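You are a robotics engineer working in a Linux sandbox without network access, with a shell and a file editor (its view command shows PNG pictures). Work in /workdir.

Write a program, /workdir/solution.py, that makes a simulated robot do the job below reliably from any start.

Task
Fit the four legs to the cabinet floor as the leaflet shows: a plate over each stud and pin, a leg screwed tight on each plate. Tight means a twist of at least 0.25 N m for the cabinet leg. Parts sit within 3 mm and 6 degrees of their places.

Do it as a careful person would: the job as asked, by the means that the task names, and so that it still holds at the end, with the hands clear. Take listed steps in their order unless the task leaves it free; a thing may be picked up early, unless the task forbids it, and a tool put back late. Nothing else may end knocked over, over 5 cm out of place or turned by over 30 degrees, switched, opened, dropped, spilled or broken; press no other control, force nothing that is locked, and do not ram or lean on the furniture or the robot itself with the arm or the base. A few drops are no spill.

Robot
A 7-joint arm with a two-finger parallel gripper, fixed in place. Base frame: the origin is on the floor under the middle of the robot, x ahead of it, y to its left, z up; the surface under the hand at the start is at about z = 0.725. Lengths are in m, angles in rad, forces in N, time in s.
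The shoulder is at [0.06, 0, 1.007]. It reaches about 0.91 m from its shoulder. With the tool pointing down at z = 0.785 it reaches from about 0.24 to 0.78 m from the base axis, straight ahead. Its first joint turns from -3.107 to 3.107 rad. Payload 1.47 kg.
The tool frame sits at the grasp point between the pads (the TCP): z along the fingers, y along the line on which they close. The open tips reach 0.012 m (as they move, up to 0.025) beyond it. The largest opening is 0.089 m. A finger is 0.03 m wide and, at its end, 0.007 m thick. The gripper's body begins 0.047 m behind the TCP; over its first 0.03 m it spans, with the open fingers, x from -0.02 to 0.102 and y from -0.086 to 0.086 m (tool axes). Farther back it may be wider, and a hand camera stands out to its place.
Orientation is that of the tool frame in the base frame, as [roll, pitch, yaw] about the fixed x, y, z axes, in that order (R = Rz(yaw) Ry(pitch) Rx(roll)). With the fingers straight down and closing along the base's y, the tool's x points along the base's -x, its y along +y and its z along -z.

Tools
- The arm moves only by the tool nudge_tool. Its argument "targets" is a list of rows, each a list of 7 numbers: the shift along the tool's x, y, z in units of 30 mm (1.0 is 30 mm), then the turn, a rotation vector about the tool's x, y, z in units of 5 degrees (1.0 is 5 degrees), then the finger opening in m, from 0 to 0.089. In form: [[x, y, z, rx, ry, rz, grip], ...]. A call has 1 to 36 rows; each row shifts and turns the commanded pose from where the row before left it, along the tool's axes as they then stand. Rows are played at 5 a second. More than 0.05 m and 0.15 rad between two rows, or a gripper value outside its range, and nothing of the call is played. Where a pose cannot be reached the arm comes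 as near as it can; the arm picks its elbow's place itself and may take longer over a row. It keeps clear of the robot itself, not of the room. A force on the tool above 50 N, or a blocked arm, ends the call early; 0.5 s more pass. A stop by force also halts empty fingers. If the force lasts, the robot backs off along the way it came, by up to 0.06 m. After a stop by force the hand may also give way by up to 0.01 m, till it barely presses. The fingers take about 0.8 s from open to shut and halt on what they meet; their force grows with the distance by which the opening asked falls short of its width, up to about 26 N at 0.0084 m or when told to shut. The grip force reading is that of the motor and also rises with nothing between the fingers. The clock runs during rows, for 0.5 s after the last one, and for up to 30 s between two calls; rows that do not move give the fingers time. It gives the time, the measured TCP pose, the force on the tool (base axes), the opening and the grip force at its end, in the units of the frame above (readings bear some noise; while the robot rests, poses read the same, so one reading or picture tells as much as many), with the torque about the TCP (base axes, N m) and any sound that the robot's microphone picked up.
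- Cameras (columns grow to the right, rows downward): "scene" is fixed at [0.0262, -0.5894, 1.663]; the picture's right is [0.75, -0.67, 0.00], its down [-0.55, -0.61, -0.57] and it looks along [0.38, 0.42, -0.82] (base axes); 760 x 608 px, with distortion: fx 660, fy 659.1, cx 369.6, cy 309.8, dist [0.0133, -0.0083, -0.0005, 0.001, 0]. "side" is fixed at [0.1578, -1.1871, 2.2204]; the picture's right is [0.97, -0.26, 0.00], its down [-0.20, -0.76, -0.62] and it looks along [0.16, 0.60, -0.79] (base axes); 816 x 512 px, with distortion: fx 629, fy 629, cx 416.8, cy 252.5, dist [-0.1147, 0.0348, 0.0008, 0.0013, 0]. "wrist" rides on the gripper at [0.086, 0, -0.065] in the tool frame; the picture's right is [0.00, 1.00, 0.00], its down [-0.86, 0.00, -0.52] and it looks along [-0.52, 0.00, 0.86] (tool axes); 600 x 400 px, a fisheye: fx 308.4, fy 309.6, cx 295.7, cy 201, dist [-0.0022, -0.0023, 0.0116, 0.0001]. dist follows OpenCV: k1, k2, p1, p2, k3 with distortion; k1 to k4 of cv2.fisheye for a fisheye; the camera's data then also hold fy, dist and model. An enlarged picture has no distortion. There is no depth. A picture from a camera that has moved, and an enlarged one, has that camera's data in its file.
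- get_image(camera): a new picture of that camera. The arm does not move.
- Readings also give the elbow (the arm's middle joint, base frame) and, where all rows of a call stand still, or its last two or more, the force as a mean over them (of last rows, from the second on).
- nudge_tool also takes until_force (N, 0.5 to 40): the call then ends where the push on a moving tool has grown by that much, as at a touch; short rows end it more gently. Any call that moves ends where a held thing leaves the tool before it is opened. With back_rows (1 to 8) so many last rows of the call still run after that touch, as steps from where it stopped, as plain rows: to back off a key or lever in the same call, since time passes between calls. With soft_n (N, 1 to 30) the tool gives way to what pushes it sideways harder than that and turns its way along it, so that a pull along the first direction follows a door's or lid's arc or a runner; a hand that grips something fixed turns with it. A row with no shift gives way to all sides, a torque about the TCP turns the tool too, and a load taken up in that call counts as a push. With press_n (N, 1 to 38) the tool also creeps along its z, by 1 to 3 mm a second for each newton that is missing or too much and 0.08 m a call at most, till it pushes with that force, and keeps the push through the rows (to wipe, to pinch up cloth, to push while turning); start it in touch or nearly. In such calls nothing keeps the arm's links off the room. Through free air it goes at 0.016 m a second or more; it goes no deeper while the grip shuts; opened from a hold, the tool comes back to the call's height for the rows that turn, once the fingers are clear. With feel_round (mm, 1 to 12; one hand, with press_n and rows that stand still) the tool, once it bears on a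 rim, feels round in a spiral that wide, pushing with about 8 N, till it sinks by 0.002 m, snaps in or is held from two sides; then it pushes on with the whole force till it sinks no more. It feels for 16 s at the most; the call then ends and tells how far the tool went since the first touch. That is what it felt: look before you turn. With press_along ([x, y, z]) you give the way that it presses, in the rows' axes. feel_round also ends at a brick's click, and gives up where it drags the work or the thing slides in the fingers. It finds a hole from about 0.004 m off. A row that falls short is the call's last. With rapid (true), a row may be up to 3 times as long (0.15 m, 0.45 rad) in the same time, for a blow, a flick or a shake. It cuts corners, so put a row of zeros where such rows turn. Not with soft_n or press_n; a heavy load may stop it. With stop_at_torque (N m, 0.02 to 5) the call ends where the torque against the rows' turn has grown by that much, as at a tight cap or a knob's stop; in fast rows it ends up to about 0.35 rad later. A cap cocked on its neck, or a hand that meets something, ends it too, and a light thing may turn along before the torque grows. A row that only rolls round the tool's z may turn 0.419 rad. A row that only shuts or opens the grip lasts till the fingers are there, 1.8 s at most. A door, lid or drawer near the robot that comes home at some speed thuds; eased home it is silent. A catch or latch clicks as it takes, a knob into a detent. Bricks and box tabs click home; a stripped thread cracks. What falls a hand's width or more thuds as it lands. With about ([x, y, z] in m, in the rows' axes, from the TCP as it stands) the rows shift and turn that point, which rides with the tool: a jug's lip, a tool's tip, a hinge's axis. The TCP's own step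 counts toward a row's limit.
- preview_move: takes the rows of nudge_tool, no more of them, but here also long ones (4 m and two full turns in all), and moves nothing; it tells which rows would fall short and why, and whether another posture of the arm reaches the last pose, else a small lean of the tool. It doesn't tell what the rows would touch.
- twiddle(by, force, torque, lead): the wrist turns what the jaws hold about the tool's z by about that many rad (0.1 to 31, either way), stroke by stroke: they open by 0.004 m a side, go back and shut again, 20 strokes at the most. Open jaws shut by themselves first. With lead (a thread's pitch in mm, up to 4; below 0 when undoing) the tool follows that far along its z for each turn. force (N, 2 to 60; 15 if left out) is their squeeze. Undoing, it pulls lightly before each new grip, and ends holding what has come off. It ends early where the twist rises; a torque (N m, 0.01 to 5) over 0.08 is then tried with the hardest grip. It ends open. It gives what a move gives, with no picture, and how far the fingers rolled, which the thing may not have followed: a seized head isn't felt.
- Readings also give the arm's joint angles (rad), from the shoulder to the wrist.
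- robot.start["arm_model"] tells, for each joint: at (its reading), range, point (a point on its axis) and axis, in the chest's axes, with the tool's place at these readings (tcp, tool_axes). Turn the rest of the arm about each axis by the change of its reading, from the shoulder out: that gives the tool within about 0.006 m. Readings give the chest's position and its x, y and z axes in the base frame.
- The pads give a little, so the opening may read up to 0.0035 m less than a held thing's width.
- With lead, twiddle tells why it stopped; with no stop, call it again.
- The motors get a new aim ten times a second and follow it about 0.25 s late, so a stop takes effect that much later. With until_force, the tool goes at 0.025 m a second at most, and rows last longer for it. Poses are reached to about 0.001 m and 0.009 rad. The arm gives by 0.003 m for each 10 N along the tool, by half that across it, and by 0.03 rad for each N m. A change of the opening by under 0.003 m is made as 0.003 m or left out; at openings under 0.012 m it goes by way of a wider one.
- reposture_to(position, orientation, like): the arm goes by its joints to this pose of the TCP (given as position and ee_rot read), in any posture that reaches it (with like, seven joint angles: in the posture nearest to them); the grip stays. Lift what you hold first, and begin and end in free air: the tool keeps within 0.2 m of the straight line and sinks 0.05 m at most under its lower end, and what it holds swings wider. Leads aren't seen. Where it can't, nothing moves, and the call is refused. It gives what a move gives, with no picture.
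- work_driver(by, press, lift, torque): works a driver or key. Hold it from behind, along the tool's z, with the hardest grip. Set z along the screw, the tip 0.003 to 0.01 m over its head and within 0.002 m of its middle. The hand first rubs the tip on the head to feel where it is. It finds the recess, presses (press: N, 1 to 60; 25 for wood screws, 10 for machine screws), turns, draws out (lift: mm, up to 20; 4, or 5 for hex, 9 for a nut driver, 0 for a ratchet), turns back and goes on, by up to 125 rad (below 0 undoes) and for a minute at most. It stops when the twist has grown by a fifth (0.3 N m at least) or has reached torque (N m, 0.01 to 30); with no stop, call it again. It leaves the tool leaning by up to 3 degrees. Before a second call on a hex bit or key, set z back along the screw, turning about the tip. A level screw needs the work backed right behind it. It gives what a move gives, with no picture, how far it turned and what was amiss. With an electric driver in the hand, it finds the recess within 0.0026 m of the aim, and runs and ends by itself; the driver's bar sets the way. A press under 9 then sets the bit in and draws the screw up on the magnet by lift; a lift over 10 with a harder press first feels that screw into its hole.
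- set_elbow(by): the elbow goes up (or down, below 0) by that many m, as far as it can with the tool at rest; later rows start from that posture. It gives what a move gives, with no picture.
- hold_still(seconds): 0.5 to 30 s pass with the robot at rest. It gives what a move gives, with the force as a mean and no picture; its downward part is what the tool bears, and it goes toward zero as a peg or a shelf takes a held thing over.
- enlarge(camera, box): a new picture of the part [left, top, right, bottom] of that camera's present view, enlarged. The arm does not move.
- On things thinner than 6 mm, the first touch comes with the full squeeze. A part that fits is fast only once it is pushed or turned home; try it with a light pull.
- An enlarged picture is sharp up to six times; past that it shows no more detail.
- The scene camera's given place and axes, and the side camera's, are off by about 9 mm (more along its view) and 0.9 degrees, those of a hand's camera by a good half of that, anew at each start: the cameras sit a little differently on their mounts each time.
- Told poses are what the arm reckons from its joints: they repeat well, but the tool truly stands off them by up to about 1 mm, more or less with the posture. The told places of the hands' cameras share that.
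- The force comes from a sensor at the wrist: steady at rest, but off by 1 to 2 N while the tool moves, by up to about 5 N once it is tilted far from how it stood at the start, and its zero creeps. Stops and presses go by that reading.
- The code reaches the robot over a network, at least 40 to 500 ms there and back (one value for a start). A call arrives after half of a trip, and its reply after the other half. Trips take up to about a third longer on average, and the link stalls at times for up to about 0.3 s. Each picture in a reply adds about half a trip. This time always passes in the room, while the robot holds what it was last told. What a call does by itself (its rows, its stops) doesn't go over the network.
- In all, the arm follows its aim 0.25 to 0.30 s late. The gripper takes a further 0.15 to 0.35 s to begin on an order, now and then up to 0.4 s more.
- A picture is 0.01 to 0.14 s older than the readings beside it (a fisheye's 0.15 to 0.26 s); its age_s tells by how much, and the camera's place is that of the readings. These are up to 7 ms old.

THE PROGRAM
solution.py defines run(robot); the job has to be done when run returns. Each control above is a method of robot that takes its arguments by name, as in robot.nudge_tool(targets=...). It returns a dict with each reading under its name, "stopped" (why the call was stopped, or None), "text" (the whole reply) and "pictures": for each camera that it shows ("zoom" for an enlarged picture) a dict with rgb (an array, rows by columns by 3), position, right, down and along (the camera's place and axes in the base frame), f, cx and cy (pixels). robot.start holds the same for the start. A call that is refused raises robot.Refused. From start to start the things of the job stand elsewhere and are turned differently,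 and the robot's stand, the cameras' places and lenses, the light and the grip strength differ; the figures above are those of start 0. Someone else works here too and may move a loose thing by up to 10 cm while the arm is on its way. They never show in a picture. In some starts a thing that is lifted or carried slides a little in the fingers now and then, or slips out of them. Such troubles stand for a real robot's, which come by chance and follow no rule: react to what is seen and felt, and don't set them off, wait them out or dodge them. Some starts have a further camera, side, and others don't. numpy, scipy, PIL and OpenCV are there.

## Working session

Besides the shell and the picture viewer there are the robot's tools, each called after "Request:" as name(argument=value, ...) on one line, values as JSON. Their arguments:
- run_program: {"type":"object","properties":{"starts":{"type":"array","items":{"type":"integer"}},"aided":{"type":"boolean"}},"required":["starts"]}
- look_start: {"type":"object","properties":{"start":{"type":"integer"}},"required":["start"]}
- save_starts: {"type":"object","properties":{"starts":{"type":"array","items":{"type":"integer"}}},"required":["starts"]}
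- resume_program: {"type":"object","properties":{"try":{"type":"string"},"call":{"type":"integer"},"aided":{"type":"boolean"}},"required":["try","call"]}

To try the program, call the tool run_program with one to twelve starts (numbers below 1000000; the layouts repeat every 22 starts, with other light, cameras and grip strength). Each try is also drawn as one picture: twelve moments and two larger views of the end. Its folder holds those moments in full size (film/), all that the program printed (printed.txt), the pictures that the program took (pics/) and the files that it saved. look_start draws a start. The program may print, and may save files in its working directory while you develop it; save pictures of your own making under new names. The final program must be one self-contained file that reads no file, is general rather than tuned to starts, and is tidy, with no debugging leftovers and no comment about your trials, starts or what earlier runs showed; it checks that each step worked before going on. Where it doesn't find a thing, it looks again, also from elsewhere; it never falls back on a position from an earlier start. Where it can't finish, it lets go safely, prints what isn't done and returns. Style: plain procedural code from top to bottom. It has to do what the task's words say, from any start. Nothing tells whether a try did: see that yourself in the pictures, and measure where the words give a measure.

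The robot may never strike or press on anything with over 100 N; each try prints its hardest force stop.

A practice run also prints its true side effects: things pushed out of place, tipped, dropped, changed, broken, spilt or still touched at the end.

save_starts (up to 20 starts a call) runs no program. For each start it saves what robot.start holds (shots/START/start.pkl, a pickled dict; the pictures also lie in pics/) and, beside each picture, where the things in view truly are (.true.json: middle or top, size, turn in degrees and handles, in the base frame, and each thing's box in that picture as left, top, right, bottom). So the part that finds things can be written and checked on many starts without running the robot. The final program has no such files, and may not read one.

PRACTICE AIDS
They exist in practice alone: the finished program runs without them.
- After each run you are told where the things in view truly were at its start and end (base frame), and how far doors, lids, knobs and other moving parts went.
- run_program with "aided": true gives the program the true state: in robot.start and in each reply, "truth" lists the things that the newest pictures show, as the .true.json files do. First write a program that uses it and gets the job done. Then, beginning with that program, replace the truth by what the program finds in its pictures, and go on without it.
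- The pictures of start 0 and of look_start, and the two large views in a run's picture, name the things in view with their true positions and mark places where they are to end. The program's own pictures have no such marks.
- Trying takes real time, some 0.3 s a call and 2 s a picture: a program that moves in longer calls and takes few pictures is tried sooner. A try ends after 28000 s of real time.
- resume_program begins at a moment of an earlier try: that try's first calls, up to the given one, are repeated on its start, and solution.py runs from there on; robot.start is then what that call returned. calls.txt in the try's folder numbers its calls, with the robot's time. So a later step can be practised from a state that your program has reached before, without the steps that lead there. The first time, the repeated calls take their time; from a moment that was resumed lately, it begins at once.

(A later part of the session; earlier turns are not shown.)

Request:
run_program(starts=[0,12])

```text
start 0: the program ran to its end; ended at 150 s after 68 calls; force stops 0; side effects: none; picture: runs/007_start0/film.png
truly, at the start (base frame, m): cabinet floor panel middle [0.48, 0.01, 0.747], turned -90.0 degrees; leg plate middle [0.651, 0.293, 0.731], turned -1.0 degrees; leg plate middle [0.514, 0.366, 0.731], turned 56.0 degrees; leg plate middle [0.514, -0.316, 0.731], turned -122.0 degrees; leg plate middle [0.712, -0.262, 0.731], turned -133.0 degrees; cabinet leg middle [0.4, 0.436, 0.749], turned 103.0 degrees; cabinet leg middle [0.327, -0.408, 0.749], turned -129.0 degrees; cabinet leg middle [0.501, -0.499, 0.749], turned -101.0 degrees; cabinet leg middle [0.644, 0.422, 0.749], turned 162.0 degrees; leaflet middle [0.793, 0.023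, 0.858], turned -88.0 degrees
truly, at the end (base frame, m): cabinet floor panel middle [0.48, 0.01, 0.747], turned -90.0 degrees; leg plate middle [0.552, 0.215, 0.749], turned 90.0 degrees; leg plate middle [0.514, 0.366, 0.731], turned 56.0 degrees; leg plate middle [0.552, -0.196, 0.749], turned -90.0 degrees; leg plate middle [0.712, -0.262, 0.731], turned -133.0 degrees; cabinet leg middle [0.4, 0.436, 0.749], turned 103.0 degrees; cabinet leg middle [0.327, -0.408, 0.749], turned -129.0 degrees; cabinet leg middle [0.501, -0.499, 0.749], turned -101.0 degrees; cabinet leg middle [0.644, 0.422, 0.749], turned 162.0 degrees; leaflet middle [0.793, 0.023, 0.858], turned -88.0 degrees
[46] plate 1 of 4 is fitted
[68] plate 2 of 4 is fitted

start 12: the program ran to its end; ended at 130 s after 66 calls; force stops 0; side effects: none; picture: runs/007_start12/film.png
truly, at the start (base frame, m): cabinet floor panel middle [0.642, -0.066, 0.747], turned 91.0 degrees; leg plate middle [0.603, 0.264, 0.731], turned 38.0 degrees; leg plate middle [0.487, 0.259, 0.731], turned -172.0 degrees; leg plate middle [0.689, -0.56, 0.731], turned 174.0 degrees; leg plate middle [0.639, -0.399, 0.731], turned 29.0 degrees; cabinet leg middle [0.519, 0.378, 0.749], turned 17.0 degrees; cabinet leg middle [0.509, -0.408, 0.749], turned 136.0 degrees; cabinet leg middle [0.516, -0.532, 0.749], turned -24.0 degrees; cabinet leg middle [0.672, 0.377, 0.749], turned -38.0 degrees
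truly, at the end (base frame, m): cabinet floor panel middle [0.642, -0.066, 0.747], turned 91.0 degrees; leg plate middle [0.565, 0.137, 0.749], turned 91.0 degrees; leg plate middle [0.709, 0.141, 0.749], turned 91.0 degrees; leg plate middle [0.689, -0.56, 0.731], turned 174.0 degrees; leg plate middle [0.639, -0.399, 0.731], turned 29.0 degrees; cabinet leg middle [0.519, 0.378, 0.749], turned 17.0 degrees; cabinet leg middle [0.509, -0.408, 0.749], turned 136.0 degrees; cabinet leg middle [0.516, -0.532, 0.749], turned -24.0 degrees; cabinet leg middle [0.672, 0.377, 0.749], turned -38.0 degrees; leaflet middle [0.901, 0.002, 0.858], turned -92.0 degrees
[46] plate 1 of 4 is fitted
[66] plate 2 of 4 is fitted
```

```bash
cd /workdir; ls; ls dev runs; wc -l dev/p[0-9]_*.py; cat solution.py; cat dev/harness.py
```

```text
dev
mont.py
pics
runs
shots
show.sh
solution.py
start0
view
dev:
__pycache__
basic.py
cal0.py
ds.py
harness.py
p0_head.py
p1_kin.py
p2_move.py
p3_cam.py
p4_see.py
p5_find.py
p6_plan.py
p7_task.py
rec.py
sheet.py
t_cal.py
t_dbg.py
t_hand.py
t_kin.py
t_plan.py
t_st.py
t_top.py
x0.pkl

runs:
002_start0
003_start0
004_start0
005_start0
006_start0
006_start1
006_start11
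006_start12
006_start13
006_start15
006_start16
006_start17
006_start2
006_start3
006_start5
006_start8
007_start0
007_start12
  105 dev/p0_head.py
   68 dev/p1_kin.py
   72 dev/p2_move.py
   53 dev/p3_cam.py
  224 dev/p4_see.py
  178 dev/p5_find.py
  296 dev/p6_plan.py
  401 dev/p7_task.py
 1397 total
import sys; sys.path.insert(0,'/workdir/dev')
import harness
def entry(g,robot):
    g['KINDS']; g['work'].__globals__['LIMIT']=1
    nm=g['next_move']
    def next_move(kind):
        if len(g['S']['fitted'])>=2 or robot.n>260: raise SystemExit
        return nm(kind)
    g['next_move']=next_move
    try: g['run'](robot)
    except SystemExit: pass
def run(robot): harness.main(robot,entry)
"""Development harness: runs the parts with logging to notes.txt."""
import sys,glob,time,pickle,traceback,os
os.environ['OMP_NUM_THREADS']='1'; os.environ['OPENBLAS_NUM_THREADS']='1'
sys.path.insert(0,'/workdir/dev')
import numpy as np, cv2
from rec import Rec
def source(): return ''.join(open(f).read() for f in sorted(glob.glob('/workdir/dev/p[0-9]_*.py')))
def main(robot,entry=None,src=None):
    cv2.setNumThreads(1)
    src=src or source(); open('program.py','w').write(src); g={}; exec(compile(src,'program.py','exec'),g)
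    log=open('notes.txt','w',buffering=1); S=g['S']; t0=time.time()
    robot=Rec(robot,log); np.set_printoptions(precision=1,suppress=True,linewidth=200)
    def note(*a): print(f'[{robot.n} {time.time()-t0:.0f}s]',*a,file=log)
    def P(p): return None if p is None else f"{p[0]*1000} rv{g['Rotation'].from_matrix(p[1]).as_rotvec(degrees=True)}"
    def wrap(name,after=None,before=None):
        f=g[name]
        def w(*a,**k):
            if before: before(*a,**k)
            t=time.process_time(); r=f(*a,**k)
            if after: note(name,after(r,*a,**k),f'cpu{time.process_time()-t:.1f}')
            return r
        g[name]=w
    def state():
        pickle.dump((robot.n,{k:v for k,v in S.items() if k not in('robot','reply')}),states); states.flush()
    states=open('states.pkl','wb'); last={}
    f0=g['fit']
    def fit(views,kind,*a,**k):
        r=f0(views,kind,*a,**k); last[kind]=r[1]; return r
    g['fit']=fit
    part=lambda p:p and f"{p['kind']} {g['middle'](p['kind'],p['pose'])*1000} ax{p['pose'][1][:,0 if p['kind']=='plate' else 2]*100} s{p.get('score',0):.2f}"
    wrap('calibrate',lambda r,i:f"{r} {S['mount']*1000}")
    wrap('solve_mount',lambda r,*a:f"misfit {r[1]*1000:.2f} {P(r[0])}")
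    wrap('survey',lambda r,*a:'panel '+str(P(S.get('panel')))+' leaflet '+str(P(S.get('leaflet')))+''.join('\n      '+part(p) for p in S['loose']))
    wrap('next_move',lambda r,k:f"{part(r[0])} -> {r[2]['aim']} {r[2].get('station','')} {r[2]['pose'][0]*1000} costs {r[1]['cost']:.1f} {r[2]['cost']:.1f} w{r[1]['width']} o{r[1]['opening']:.3f} z{r[1]['tool'][1][:,2]*100}",lambda k:state())
    wrap('look_at_part',lambda r,p:f"{part(r)} found {last.get(p['kind'],0):.2f}")
    wrap('look_in_hand',lambda r:f"{r is not None} {S['held']['pose'][0]*1000} x{S['held']['pose'][1][:,0]*100} z{S['held']['pose'][1][:,2]*100} found {last[S['held']['kind']]:.2f}"+(f" reading {(g['measured']()[0]-r[0])*1000}" if r else ''))
    wrap('see_seat',lambda r,k,i:f"{P(r)} { {k:round(v,2) for k,v in last.items() if k in('station','stud','plate')} }")
    wrap('centre_over',lambda r,p,h:f"part off {(g['compose'](g['measured'](),S['held']['pose'])[0]-p[0])*1000} lag {(S['aim'][0]-g['measured']()[0])*1000}")
    wrap('lower',lambda r,p,*a,**k:f"left {r*1000:.1f} xy {(g['measured']()[0]-p[0])[:2]*1000} F{S['reply']['wrist_force']}")
    wrap('is_seated',lambda r,k,i:f"{r} {last[k]:.2f}")
    for n in g.get('TRACE',['take','set_down','mount','put_back','get_clear','screw_tight']): wrap(n,None,lambda *a,n=n,**k:(note('>',n),setattr(robot,'tag',n)))
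    g['print']=lambda *a:(note('PRINT',*a),print(f'[{robot.n}]',*a))
    try: entry(g,robot) if entry else g['run'](robot)
    except Exception: note(traceback.format_exc()); print(traceback.format_exc()[-700:])
    note('END')
```

```bash
cd /workdir; cat dev/p0_*.py dev/p1_*.py dev/p2_*.py dev/p3_*.py
```

```text
"""Fit the four plates, then the four legs, to the cabinet floor.

Everything is found with the hand camera.  A pose is a pair (position, axes), the axes being the
columns of a rotation matrix.  A plate's frame lies at the foot of its stud hole with x toward the
pin hole; a leg's frame lies at the mouth of its bore with z toward the foot.
"""
import itertools

import cv2
import numpy as np
from scipy.optimize import least_squares, minimize
from scipy.spatial.transform import Rotation

X, Y, UP = np.eye(3)
DOWN = np.diag([1.0, -1.0, -1.0])

# The parts, in metres and newton metres.
KINDS = ("plate", "leg")
TABLE_HEIGHT = 0.725
PANEL = np.array([0.48, 0.23, 0.018])
STUD_PLACES = [(0.19, 0.072), (0.19, -0.072), (-0.19, -0.072), (-0.19, 0.072)]
STUD_HEIGHT = 0.027
PIN_OFFSET = 0.036
PLATE_THICKNESS = 0.012
LEG_LENGTH = 0.1
THREAD_LENGTH = 0.006
THREAD_PITCH_MM = 1.5
TORQUE = 0.4
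LEAFLET = np.array([0.42, 0.297])
LEAFLET_LEAN = 0.48
WALL_BEHIND_LEAFLET = 0.23

# The hand.
WIDE_OPEN = 0.089
FINGER_THICKNESS = (0, 0.03, 0.055, 0.08), (0.007, 0.014, 0.03, 0.042)
CAMERA_PLACE = np.array([0.086, 0.0, -0.065])
CAMERA_AXES = Rotation.from_euler("zy", [np.pi / 2, -0.5455]).as_matrix()

# What is known of the robot and the room while the program runs.
S = {}


class Mishap(Exception):
    """A step didn't work out; the robot has to get clear and look again."""


# ---------------------------------------------------------------- geometry

def turn(vector):
    return Rotation.from_rotvec(vector).as_matrix()


def angle_between(a, b):
    return Rotation.from_matrix(a.T @ b).magnitude()


def unit(vector):
    return vector / np.linalg.norm(vector)


def unit_rows(vectors):
    return vectors / np.maximum(np.linalg.norm(vectors, axis=-1, keepdims=True), 1e-12)


def heading(angle):
    return np.array([np.cos(angle), np.sin(angle), 0.0])


def bearing(vector):
    return np.arctan2(vector[1], vector[0])


def gap(a, b):
    """Distance between two points as seen from above."""
    return np.hypot(a[0] - b[0], a[1] - b[1])


def compose(a, b):
    return a[0] + a[1] @ b[0], a[1] @ b[1]


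def inverse(pose):
    return -pose[1].T @ pose[0], pose[1].T


def shifted(pose, by):
    return pose[0] + by, pose[1]


def to_world(pose, points):
    return pose[0] + points @ pose[1].T


def to_local(pose, points):
    return (points - pose[0]) @ pose[1]


def grid(*axes):
    return np.array(list(itertools.product(*axes)), float)


def ring(radius, z, count=40, x=0.0):
    a = np.arange(count) * 2 * np.pi / count
    return np.c_[x + radius * np.cos(a), radius * np.sin(a), np.full(count, z)]


# ---------------------------------------------------------------- the arm's kinematics

def forward(joints):
    """For rows of joint angles: the TCP, the tool's axes, and each joint's place and axis."""
    model = S["arm"]
    axes = np.tile(np.eye(3), (len(joints), 1, 1))
    origin = np.tile(S["chest"], (len(joints), 1))
    places, hinges = [], []
    for i, (point, axis) in enumerate(zip(model["point"], model["axis"])):
        places.append(origin + axes @ point)
        hinges.append(axes @ axis)
        axes = axes @ turn(np.outer(joints[:, i] - model["at"][i], axis))
        origin = places[-1] - axes @ point
    return (origin + axes @ model["tcp"], axes @ model["tool_axes"].T,
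            np.stack(places, 1), np.stack(hinges, 1))


def solve_joints(positions, axes, joints):
    """Joint angles for many tool poses, from the given guesses, and which of them got there."""
    low, high = S["arm"]["range"].T + np.array([[0.1], [-0.1]])
    low[3], high[3] = 0.55, 2.85
    joints = np.clip(joints, low, high)
    weight = np.tile([1, 1, 0.15, 1, 1, 1, 1.0], (len(joints), 1))
    for _ in range(40):
        tcp, tool, places, hinges = forward(joints)
        twist = Rotation.from_matrix(axes @ tool.transpose(0, 2, 1)).as_rotvec()
        error = np.c_[positions - tcp, 0.3 * twist]
        if np.abs(error).max() < 2e-4:
            break
        jacobian = np.concatenate([np.cross(hinges, tcp[:, None] - places), 0.3 * hinges], 2)
        weighted = jacobian * weight[..., None]
        gram = jacobian.transpose(0, 2, 1) @ weighted + 1e-4 * np.eye(6)
        step = (weighted @ np.linalg.solve(gram, error[..., None]))[..., 0]
        wanted = joints + step / np.maximum(1, np.abs(step).max(1, keepdims=True) / 0.4)
        joints = np.clip(wanted, low, high)
        weight[joints != wanted] *= 0.3
    return joints, np.abs(error).max(1) < 6e-4


def postures(poses):
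    """For each tool pose an easy posture and its strain, which is infinite if out of reach."""
    positions, axes = (np.array(column) for column in zip(*poses))
    wrists = positions - 0.2 * axes[:, :, 2] - S["shoulder"]
    swing = np.arctan2(wrists[:, 1], wrists[:, 0])
    roll = (swing + np.arctan2(-axes[:, 1, 0] - axes[:, 0, 1], axes[:, 0, 0] - axes[:, 1, 1])
            + np.pi) % (2 * np.pi) - np.pi
    guesses = np.tile([0, 0.4, 0, 1.9, 0, 0.9, 0.0], (3, len(poses), 1))
    guesses[:, :, 0] = swing
    guesses[:, :, 6] = roll, roll - 2 * np.pi * np.sign(roll), roll
    guesses[2, :, 5] = -0.4
    joints, reached = solve_joints(np.tile(positions, (3, 1)), np.tile(axes, (3, 1, 1)),
                                   guesses.reshape(-1, 7))
    strain = (np.abs(joints[:, 2]) + 0.3 * joints[:, 4] ** 2 + np.maximum(0, np.abs(joints[:, 6]) - 2.5)
              + np.maximum(0, 0.4 - np.abs(joints[:, 5])) + 2 * np.maximum(0, 0.95 - joints[:, 3])
              + 3 * np.maximum(0, joints[:, 3] - 2.7))
    reached &= (np.abs(joints[:, 2]) < 1.0) & (np.abs(joints[:, 4]) < np.where(joints[:, 5] > 0.25, 2.1, 0.7))
    strain = np.where(reached, strain, np.inf).reshape(3, -1)
    best, index = strain.argmin(0), np.arange(len(poses))
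    return joints.reshape(3, -1, 7)[best, index], strain[best, index]


def read_arm(start):
    S["arm"] = {key: np.array(value, float) for key, value in start["arm_model"].items()}
    S["arm"]["axis"] /= np.linalg.norm(S["arm"]["axis"], axis=1, keepdims=True)
    S["chest"] = np.array(start["chest position"])
    S["shoulder"] = S["chest"] + S["arm"]["point"][0]


# ---------------------------------------------------------------- moving

def measured():
    reply = S["reply"]
    return np.array(reply["position"]), Rotation.from_euler("xyz", reply["ee_rot"]).as_matrix()


def call(control, **arguments):
    """Run a control that gives readings; if the tool isn't where it was sent, count from there."""
    S["reply"] = getattr(S["robot"], control)(**arguments)
    position, axes = measured()
    if np.linalg.norm(position - S["aim"][0]) > 0.003 or angle_between(axes, S["aim"][1]) > 0.02:
        S["aim"] = position, axes
    if S["held"] and ("left the tool" in (S["reply"]["stopped"] or "")
                      or S["reply"]["opening"] < S["held"]["width"] - 0.025):
        kind, S["held"], S["aim"] = S["held"]["kind"], None, (position, axes)
        raise Mishap(f"a {kind} slipped out of the fingers")
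    return S["reply"]


def line(start, end, step):
    """Poses from start (left out) to end, no farther apart than a row may be."""
    twist = Rotation.from_matrix(start[1].T @ end[1]).as_rotvec()
    count = int(max(np.linalg.norm(end[0] - start[0]) / step, np.linalg.norm(twist) / 0.145)) + 1
    return [(start[0] + (end[0] - start[0]) * t, start[1] @ turn(twist * t))
            for t in np.arange(1, count + 1) / count]


def play(poses, **options):
    """Send the tool through the poses.  True if it came to the last one without a stop."""
    for first in range(0, len(poses), 36):
        part, rows, start = poses[first:first + 36], [], S["aim"]
        for before, after in zip([start] + part, part):
            shift, axes = compose(inverse(before), after)
            twist = Rotation.from_matrix(axes).as_rotvec(degrees=True)
            rows.append(np.r_[shift / 0.03, twist / 5, S["grip"]].tolist())
        S["aim"] = part[-1]
        reply = call("nudge_tool", targets=rows, **options)
        if reply["stopped"]:
            S["aim"] = measured()
            if "lies on the row's line" in reply["stopped"]:
                way = unit(part[-1][0] - start[0])
                S["aim"] = start[0] + way * ((S["aim"][0] - start[0]) @ way), part[-1][1]
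            return False
        if S["aim"] is not part[-1]:
            return False
    return True


def move(pose, step=0.03, **options):
    return play(line(S["aim"], pose, step), **options)


def set_grip(opening):
    S["grip"] = float(min(opening, WIDE_OPEN))
    play([S["aim"]] * 2)
    return S["reply"]["opening"]


def reposture(pose, joints):
    """Go to the pose by the joints, into the given posture.  False if the robot refuses."""
    try:
        S["reply"] = S["robot"].reposture_to(
            position=pose[0].tolist(), like=joints.tolist(),
            orientation=Rotation.from_matrix(pose[1]).as_euler("xyz").tolist())
    except S["robot"].Refused:
        return False
    arrived = not S["reply"]["stopped"] and np.linalg.norm(measured()[0] - pose[0]) < 0.003
    S["aim"] = pose if arrived else measured()
    return arrived


# ---------------------------------------------------------------- the hand camera

def mounted(view):
    """The view, with the camera put where the calibration says that it sits on the hand."""
    correction = S["mount"][:3], turn(S["mount"][3:])
    return dict(view, eye=compose(view["told"], correction))


def view_of(picture):
    axes = Rotation.from_matrix(np.c_[picture["right"], picture["down"], picture["along"]])
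    told = np.array(picture["position"], float), axes.as_matrix()
    view = dict(picture, told=told, tool=compose(told, inverse((CAMERA_PLACE, CAMERA_AXES))))
    return prepared(mounted(view))


def project(view, points):
    """Pixels at which points of the base frame show."""
    ray = to_local(view["eye"], points)
    if view.get("model") == "fisheye":
        radius = np.hypot(ray[..., :1], ray[..., 1:2]) + 1e-9
        angle = np.arctan2(radius, ray[..., 2:])
        flat = ray[..., :2] / radius * angle * np.polyval([*view["dist"][::-1], 1], angle ** 2)
    else:
        flat = ray[..., :2] / np.maximum(ray[..., 2:], 0.005)
    return flat * (view["f"], view.get("fy", view["f"])) + (view["cx"], view["cy"])


def sample(image, pixels):
    """The image's values at a table of pixels; zero outside it."""
    return cv2.remap(image, np.clip(pixels, -9999, 9999).astype(np.float32), None, cv2.INTER_LINEAR)


def snapshot():
    return view_of(S["robot"].get_image(camera="wrist")["pictures"]["wrist"])


def close_up(point, size):
    """An enlarged picture that shows a stretch of this size round the point."""
    lens = dict(S["robot"].start["pictures"]["wrist"])
    lens = mounted(dict(lens, told=compose(measured(), (CAMERA_PLACE, CAMERA_AXES))))
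    corner = np.array(lens["rgb"].shape[1::-1])
    half = np.clip(lens["f"] * np.arctan(size / 2 / np.linalg.norm(point - lens["eye"][0])), 50, 190)
    middle = np.clip(project(lens, point), half, corner - half)
    box = np.r_[middle - half, middle + half].astype(int).tolist()
    return view_of(S["robot"].enlarge(camera="wrist", box=box)["pictures"]["zoom"])


def looking_at(point, distance, yaw, lean):
    """The tool pose that puts the point in the picture's middle, the tool leaning toward yaw."""
    axes = turn(UP * yaw) @ turn(-Y * lean) @ DOWN
    return point - axes @ (CAMERA_PLACE + distance * CAMERA_AXES[:, 2]), axes
```

```bash
cd /workdir; cat dev/p4_*.py dev/p5_*.py
```

```text
# ---------------------------------------------------------------- shapes

def plate_outline(z):
    points = np.vstack([ring(0.027, z, 24), ring(0.016, z, 16, 0.042)])
    return points[cv2.convexHull(points[:, :2].astype(np.float32), returnPoints=False)[:, 0]]


def lathe(*profile, x=0.0):
    return np.vstack([ring(radius, z, x=x) for z, radius in profile])


def station_solids(floor):
    return [lathe((floor, 0.005), (0.0255, 0.005), (STUD_HEIGHT, 0.0041)),
            lathe((0, 0.004), (0.0097, 0.004), (0.011, 0.0031), x=PIN_OFFSET)]


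# A shape is a list of convex solids and a list of rims, which show when seen from above.
PLATE_SOLID = np.vstack([plate_outline(0), plate_outline(PLATE_THICKNESS)])
PLATE_RIMS = [plate_outline(PLATE_THICKNESS), ring(0.0047, PLATE_THICKNESS, x=PIN_OFFSET)]
SHAPES = {
    "plate": ([PLATE_SOLID], PLATE_RIMS + [ring(0.0054, PLATE_THICKNESS)]),
    "leg": ([lathe((0, 0.0225), (0.0064, 0.0225), (0.0115, 0.0175)),
             lathe((0.0115, 0.0175), (0.059, 0.0175)), lathe((0.059, 0.014), (0.08, 0.014)),
             lathe((0.08, 0.023), (0.082, 0.025), (0.098, 0.025), (0.1, 0.023))], []),
    "station": (station_solids(0), [ring(0.0041, STUD_HEIGHT), ring(0.0031, 0.011, x=PIN_OFFSET)]),
    "stud": (station_solids(PLATE_THICKNESS)[:1], [ring(0.0041, STUD_HEIGHT)]),
    "panel": ([], [grid([-0.5, 0.5], [-0.5, 0.5], [0])[[0, 1, 3, 2]] * PANEL]),
}
MIDDLE = {"plate": np.array([0.0155, 0, 0.006]), "leg": np.array([0, 0, 0.05]),
          "station": np.array([0.01, 0, 0.012]), "stud": np.array([0, 0, 0.02]), "panel": np.zeros(3)}


def middle(kind, pose):
    return to_world(pose, MIDDLE[kind])


def fingertip(opening):
    """How far the fingers reach beyond the TCP."""
    return np.interp(opening, [0.036, 0.054, 0.064, 0.075, 0.089], [0.0247, 0.0223, 0.0204, 0.0175, 0.0122])


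def finger_solids(opening):
    """The fingers and their knuckles in the tool frame."""
    tip, pad = fingertip(opening), opening / 2
    sections = [grid([-0.015, 0.015], [pad, pad + thick], [tip - back])
                for back, thick in zip(*FINGER_THICKNESS)]
    return [np.vstack(pair) * (1, side, 1) for side in (-1, 1) for pair in zip(sections, sections[1:])]


# ---------------------------------------------------------------- fitting outlines to pictures

def hull_of(view, points):
    """The corners of a convex solid that make its outline in the view, in order."""
    rays = points - view["eye"][0]
    ahead = unit(rays.mean(0))
    across = np.linalg.svd(ahead[None])[2][1:]
    flat = rays @ across.T / np.maximum(rays @ ahead, 1e-3)[:, None]
    return points[cv2.convexHull(flat.astype(np.float32), returnPoints=False)[:, 0]]


def along_loop(corners, spacing):
    """Evenly spaced points on a closed line, and its direction at each."""
    loop = np.vstack([corners, corners[:1]])
    run = np.r_[0, np.cumsum(np.linalg.norm(np.diff(loop, axis=0), axis=1))]
    marks = np.arange(spacing / 2, run[-1], spacing)
    side = np.searchsorted(run, marks) - 1
    way = np.diff(loop, axis=0)[side] / np.diff(run)[side, None]
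    return loop[side] + way * (marks - run[side])[:, None], way


def cover(view, solids, grow):
    """Which pixels the solids cover, widened by grow pixels."""
    mask = np.zeros(view["rgb"].shape[:2], np.uint8)
    for solid in solids:
        pixels = project(view, along_loop(hull_of(view, solid), 0.002)[0])
        cv2.fillPoly(mask, [np.clip(pixels, -9999, 9999).round().astype(np.int32)], 1)
    if grow:
        change = cv2.dilate if grow > 0 else cv2.erode
        mask = change(mask, np.ones((2 * abs(grow) + 1,) * 2, np.uint8))
    return mask


def solids_of(kind, pose):
    return [to_world(pose, solid) for solid in SHAPES[kind][0]]


def prepared(view):
    """The view with its brightness and redness, and a mask of what the fingers leave free."""
    smooth = cv2.GaussianBlur(np.float32(view["rgb"]), (0, 0), 0.8 if view.get("model") else 1.5) + 4
    view["shade"], view["tint"] = np.log(smooth.mean(2)), np.log(smooth[..., 0] / smooth[..., 2])
    view["colour"] = np.dstack([smooth.mean(2), smooth[..., 0] - smooth[..., 2]]) / np.percentile(smooth, 70)
    fingers = [to_world(view["tool"], solid) for solid in finger_solids(S["reply"]["opening"])]
    margin = view["f"] * (0.015 if S["mount"].any() else 0.08)
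    view["free"] = 1 - cover(view, fingers, int(margin) + 1)
    view["free"][view["rgb"].max(2) < 1] = 0
    return view


def behind(view, kind, pose):
    """The view with what this thing hides masked out."""
    return dict(view, free=view["free"] & (1 - cover(view, solids_of(kind, pose), int(view["f"] * 0.012) + 1)))


def outline(view, kind, pose):
    """Points of the thing's edges that show in the view, and the edges' normals in the picture."""
    solids, rims = solids_of(kind, pose), SHAPES[kind][1]
    spacing = {"panel": 0.008, "plate": 0.0015, "leg": 0.002}.get(kind, 0.0007)
    pieces = []
    for i, solid in enumerate(solids):
        points, way = along_loop(hull_of(view, solid), spacing)
        rays = unit_rows(points - view["eye"][0])
        shown = np.abs(np.sum(rays * way, 1)) < 0.95
        if len(solids) > 1:
            others = cover(view, solids[:i] + solids[i + 1:], 1)
            shown &= sample(others, project(view, points)[None])[0] == 0
        if kind == "plate":
            shown &= to_local(pose, points)[:, 2] < PLATE_THICKNESS - 1e-4
        pieces.append((points[shown], way[shown]))
    pieces += [along_loop(to_world(pose, rim), spacing) for rim in rims]
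    points, way = (np.vstack(column) for column in zip(*pieces))
    pixels = project(view, points)
    normals = unit_rows(project(view, points + 1e-4 * way) - pixels)[:, ::-1] * (1, -1)
    shown = sample(view["free"], pixels[None])[0] > 0 if len(points) else np.zeros(0, bool)
    return points[shown], normals[shown], shown.mean() if len(points) else 0.0


def edge_profiles(view, pixels, normals, reach):
    """How sharply the colour changes at each step along the normals, from 0 to 1."""
    steps = np.arange(-reach - 1, reach + 2)
    lines = pixels[:, None] + steps[:, None] * normals[:, None]
    along = normals[:, None, ::-1] * (1, -1)
    colour = sum(sample(view["colour"], lines + side * along) for side in (-1.5, 0, 1.5)) / 3
    slope = np.linalg.norm((colour[:, 2:] - colour[:, :-2]) * (1, 2.0), axis=2)
    free = sample(view["free"], lines)
    slope *= free[:, 2:] & free[:, :-2]
    return steps[1:-1], slope ** 2 / (slope ** 2 + 0.05 ** 2), slope


def edge_offsets(view, points, normals, spread):
    """For each outline point the way to the nearest edges in the picture, and their weight."""
    steps, strength, slope = edge_profiles(view, project(view, points), normals, int(2.5 * spread) + 2)
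    before, here, after = slope[:, :-2], slope[:, 1:-1], slope[:, 2:]
    peak = (here > before) & (here >= after)
    place = steps[1:-1] + np.where(peak, (after - before) / (4 * here - 2 * before - 2 * after + 1e-9), 0)
    weight = peak * strength[:, 1:-1] * np.exp(-0.5 * (place / spread) ** 2)
    sharp = weight * np.sqrt(here)
    return (sharp * place).sum(1) / (sharp.sum(1) + 1e-9), weight.max(1)


def nudged(pose, pivot, change):
    """The pose shifted by the first three numbers and turned about the pivot by the others."""
    rotation = turn(change[3:])
    return pivot + rotation @ (pose[0] - pivot) + change[:3], rotation @ pose[1]


def fit(views, kind, pose, leeway, doubt=0.003):
    """Move the pose till its outline lies on the pictures' edges.

    leeway tells how far it may be off along and about the base's axes, doubt how far from the
    edges its outline may start.  Gives the pose and the share of the outline that was found.
    """
    pivot, change, start = middle(kind, pose), np.zeros(6), pose
    leeway = np.maximum(leeway, 1e-6)
    for rough in np.r_[np.geomspace(1, 0.1, 8), 0, 0, 0]:
        normal, right, found, seen = np.diag(leeway ** -2.0), -change / leeway ** 2, [], 0
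        for view in views:
            points, normals, share = outline(view, kind, pose)
            if len(points) < 8:
                continue
            scale = view["f"] / np.linalg.norm(pivot - view["eye"][0])
            finest = max(1.0, 0.0003 * scale)
            spread = max(finest, rough * doubt * scale)
            offsets, weights = edge_offsets(view, points, normals, spread)
            pixels = project(view, points)
            motions = [np.broadcast_to(axis, points.shape) for axis in np.eye(3)]
            motions += [np.cross(axis, points - pivot - change[:3]) for axis in np.eye(3)]
            slopes = np.stack([np.sum((project(view, points + 1e-5 * m) - pixels) * normals, 1) / 1e-5
                               for m in motions], 1)
            weighted = slopes.T * weights / (2 * finest) ** 2
            normal, right = normal + weighted @ slopes, right + weighted @ offsets
            found.append(weights)
            seen += share
        if not found:
            return start, 0.0
        change += np.linalg.solve(normal, right) * (1.5 if rough else 1)
        pose = nudged(start, pivot, change)
    return pose, np.concatenate(found).mean() * min(1, seen / 0.4)


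def slide_to_edges(view, kind, pose, reach):
    """The pose shifted level, by up to reach, to where its outline meets most edges."""
    points, normals, _ = outline(view, kind, pose)
    if len(points) < 8:
        return pose
    slopes = [cv2.Sobel(view["colour"], -1, *order, scale=0.25) * np.float32((1, 2)) for order in ((1, 0), (0, 1))]
    slopes = np.dstack(slopes) * view["free"][..., None]
    span = np.arange(-reach, reach, 0.0004)
    shifts, scores = grid(span, span, [0]), []
    for part in np.array_split(shifts, len(shifts) // 2000 + 1):
        slope = sample(slopes, project(view, points[::2] + part[:, None]))
        across = np.sum((slope[..., :2] * normals[::2, :1] + slope[..., 2:] * normals[::2, 1:]) ** 2, 2)
        scores.append(np.mean(across / (np.sum(slope ** 2, 2) + 0.04 ** 2), 1))
    return shifted(pose, shifts[np.concatenate(scores).argmax()])


def solve_mount(views, poses):
    """Find how the camera sits on the hand from several views of one stud and pin.

    Gives the station's pose and the worst misfit left, in metres.
    """
    marks = np.array([[0, 0, 0.005], [0, 0, STUD_HEIGHT], [PIN_OFFSET, 0, 0.008]])
    seen = [project(view, to_world(pose, marks)) for view, pose in zip(views, poses)]

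    def misfit(values):
        S["mount"] = values[:6]
        points = to_world((values[6:9], turn(UP * values[9])), marks)
        errors = [(project(mounted(view), points) - pixels) * np.linalg.norm(points[0] - view["eye"][0]) / view["f"]
                  for view, pixels in zip(views, seen)]
        priors = np.r_[values[:3] / 0.006, values[3:6] / 0.012, (values[8] - PANEL[2] - TABLE_HEIGHT) / 0.0008]
        return np.r_[np.ravel(errors) / 0.0002, priors]

    best = least_squares(misfit, np.r_[S["mount"], poses[0][0], bearing(poses[0][1][:, 0])], x_scale=0.001).x
    return (best[6:9], turn(UP * best[9])), 0.0002 * np.abs(misfit(best)[:-7]).max()

# ---------------------------------------------------------------- finding things

CELL = 0.0025
WHOLE_TABLE = np.array([[0.1, -0.8], [1.15, 0.8]])
LEVEL = np.array([0.01, 0.01, 0, 0, 0, 0.2])
ANY_WAY = np.array([0.01, 0.01, 0.01, 0.2, 0.2, 0.2])


def ramp(values, start, end):
    return np.clip((values - start) / (end - start), 0, 1)


def likeness(view, kind):
    """How much each pixel looks like this kind of thing, judged against the table's wood."""
    if "likeness" not in view:
        grey = S["wood"] - view["tint"]
        wood = (view["free"] > 0) & (np.abs(grey - 0.04) < 0.16)
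        light = view["shade"] - (np.median(view["shade"][wood]) if wood.any() else 5.0)
        view["likeness"] = {
            "plate": ramp(grey, 0.28, 0.38) * ramp(light, -0.85, -0.6) * ramp(light, 0.55, 0.35),
            "leg": ramp(grey, 0.17, 0.27) * ramp(light, -0.4, -0.65),
            "panel": ramp(grey, 0.03, 0.1) * ramp(grey, 0.28, 0.21) * ramp(light, -0.3, -0.1),
            "leaflet": ramp(grey, 0.21, 0.28) * ramp(light, 0.0, 0.2)}
    return view["likeness"][kind].astype(np.float32)


def map_points(area, height):
    return np.dstack(np.meshgrid(*(np.arange(*span, CELL) for span in area.T), [height], indexing="ij"))


def top_view(views, images, points):
    """The images thrown onto a map's points and blended, steep views counting most; and its coverage."""
    total, weight = 0, 1e-9
    for view, image in zip(views, images):
        pixels = project(view, points)
        steep = np.maximum(unit_rows(view["eye"][0] - points)[..., 2], 0)
        share = sample(view["free"], pixels) * steep ** 6 * (steep > 0.35)
        total, weight = total + share * sample(image, pixels), weight + share
    return total / weight, weight > 1e-6


def stencil(solids, yaw, half):
    """The map cells round the origin that the solids cover when they are turned by yaw."""
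    mask = np.zeros((2 * half + 1,) * 2, np.uint8)
    for solid in solids:
        cells = (solid @ turn(UP * yaw).T)[:, 1::-1] / CELL + half
        cv2.fillConvexPoly(mask, cv2.convexHull((cells * 16).astype(np.int32)), 1, shift=4)
    return mask


def matches(views, kind, points, solids, yaws, count, unknown=()):
    """The best places for the solids' footprint in the top view, as (score up to 1, pose)."""
    image, known = top_view(views, [likeness(view, kind) for view in views], points)
    image = ((image - 0.5) * known).astype(np.float32)
    half = int(max(np.linalg.norm(solid[:, :2], axis=1).max() for solid in solids) / CELL) + 8
    best, which, found = np.full(image.shape, -1.0), np.zeros(image.shape), []
    for yaw in yaws:
        inside = stencil(solids, yaw, half)
        around = cv2.dilate(inside, np.ones((11, 11), np.uint8)) - cv2.dilate(inside, np.ones((3, 3), np.uint8))
        around *= 1 - stencil(unknown, yaw, half)
        kernel = (inside / inside.sum() - around / around.sum()).astype(np.float32)
        score = cv2.filter2D(image, -1, kernel, borderType=cv2.BORDER_CONSTANT)
        which[score > best] = yaw
        best = np.maximum(best, score)
    for _ in range(count):
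        cell = np.unravel_index(best.argmax(), best.shape)
        found.append((best[cell], (points[cell].copy(), turn(UP * which[cell]))))
        best[np.linalg.norm(points - points[cell], axis=2) < 0.035] = -1
    return found


def learn_wood(views):
    """Note the table's tint in this light."""
    points = map_points(np.array([[0.3, -0.5], [0.8, 0.5]]), TABLE_HEIGHT)
    tint, known = top_view(views, [view["tint"] for view in views], points)
    S["wood"] = np.percentile(tint[known], 70)


def find_leaflet(views):
    """The middle of the leaflet's lower edge, x pointing behind it; None if it isn't seen."""
    strip, rest = grid([0, 0.025], LEAFLET[0] * np.array([-0.5, 0.5]), [0]), grid([0.02, 0.1], [-0.3, 0.3], [0])
    score, pose = matches(views, "leaflet", map_points(WHOLE_TABLE, TABLE_HEIGHT), [strip],
                          np.arange(-1.2, 1.2, 0.03), 1, [rest])[0]
    return pose if score > 0.4 else None


def find_panel(views):
    """The middle of the panel's top, x along its length; None if it isn't seen."""
    score, pose = matches(views, "panel", map_points(WHOLE_TABLE, TABLE_HEIGHT + PANEL[2]), SHAPES["panel"][1],
                          np.arange(0, np.pi, 0.035), 1)[0]
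    if score < 0.5:
        return None
    pose = fit(views, "panel", pose, LEVEL * (1, 1, 1, 1, 1, 0.2))[0]
    if "panel" in S and pose[1][:, 0] @ S["panel"][1][:, 0] < 0:
        pose = pose[0], pose[1] @ turn(UP * np.pi)
    return pose


def station(index):
    """Where a plate belongs: on its stud, the narrow end outward."""
    x, y = STUD_PLACES[index]
    return compose(S["panel"], (np.array([x, y, 0]), turn(UP * np.pi * (x < 0))))


def floor_at(point):
    """The height of the table or the panel under the point."""
    return TABLE_HEIGHT + PANEL[2] * (np.abs(to_local(S["panel"], point)[:2]) < PANEL[:2] / 2).all()


def resting(kind, point, yaw, attitude="lying"):
    """The pose of a part that rests with its middle over the point."""
    tilt, height = {"lying": (1.535, 0.0238), "upright": (0, 0.05), "on its foot": (np.pi, 0.05)}[attitude]
    if kind == "plate":
        tilt, height = 0, PLATE_THICKNESS / 2
    axes = turn(UP * yaw) @ turn(Y * tilt)
    return np.r_[point[:2], floor_at(point) + height] - axes @ MIDDLE[kind], axes


def steepest(views, point, count):
    """The views that look most straight down on the point."""
    free = [view for view in views if sample(view["free"], project(view, point)[None, None])[0, 0]]
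    return sorted(free, key=lambda view: unit(point - view["eye"][0])[2])[:count]


def judged(views, kind, pose, leeway=LEVEL, doubt=0.005):
    """A part fitted from this guess, with a score for its edges and its colour."""
    pose, found = fit(views, kind, pose, leeway, doubt)
    inside, around = [[]], [[]]
    for view in views:
        alike = np.maximum(likeness(view, kind), 0.7 * likeness(view, "leg") * (kind == "plate"))
        millimetre = view["f"] * 0.001 / np.linalg.norm(pose[0] - view["eye"][0])
        core, near, far = (cover(view, solids_of(kind, pose), int(np.ceil(width * millimetre))) & view["free"]
                           for width in (0, 2, 8))
        inside.append(alike[core > 0])
        around.append(likeness(view, kind)[far > near])
    inside, around = (values.sum() / max(len(values), 1) for values in map(np.concatenate, (inside, around)))
    return dict(kind=kind, pose=pose, score=found * (inside - around))


def clear_of_fixtures(view):
    """The view without the leaflet and the parts that are fitted already."""
    board = compose(S["leaflet"], (np.zeros(3), turn(Y * LEAFLET_LEAN)))
    sheet = to_world(board, grid([-0.003, 0.01], LEAFLET[0] * np.array([-0.51, 0.51]), [0, LEAFLET[1]]))
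    view = dict(view, free=view["free"] & (1 - cover(view, [sheet], 0)))
    for kind, index in S["fitted"]:
        view = behind(view, kind, seat(kind, index))
    return view


def seat(kind, index):
    """The pose of a plate or leg that is fitted to this station."""
    return shifted(station(index), UP * PLATE_THICKNESS * (kind == "leg"))


def find_parts(views, area=WHOLE_TABLE):
    """The loose plates and legs that the views show."""
    views = [clear_of_fixtures(view) for view in views]
    yaws, guesses = np.arange(0, 2 * np.pi, np.pi / 12), []
    for kind, height in ("plate", PLATE_THICKNESS), ("leg", 0.024):
        points, lying = map_points(area, TABLE_HEIGHT + height), solids_of(kind, resting(kind, np.zeros(3), 0.0))
        for score, (point, axes) in matches(views, kind, points, lying, yaws, 8):
            seen_in = steepest(views, point, 2)
            if score < 0.4 or not seen_in:
                continue
            yaw, ray = bearing(axes[:, 0]), point - seen_in[0]["eye"][0]
            raised = [point + ray * (z - point[2]) / ray[2] for z in (floor_at(point) + height, floor_at(point) + 0.055)]
            poses = [resting(kind, raised[0], yaw + half_turn) for half_turn in (0, np.pi)]
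            if kind == "leg":
                poses += [resting(kind, raised[1], 0.0, attitude) for attitude in ("upright", "on its foot")]
            guesses += [judged(seen_in, kind, pose, doubt=0.008) for pose in poses]
    parts = []
    for guess in sorted(guesses, key=lambda guess: -guess["score"]):
        apart = all(gap(middle(guess["kind"], guess["pose"]), middle(part["kind"], part["pose"])) > 0.035
                    for part in parts)
        if apart and guess["score"] > 0.3:
            parts.append(guess)
    return parts
```

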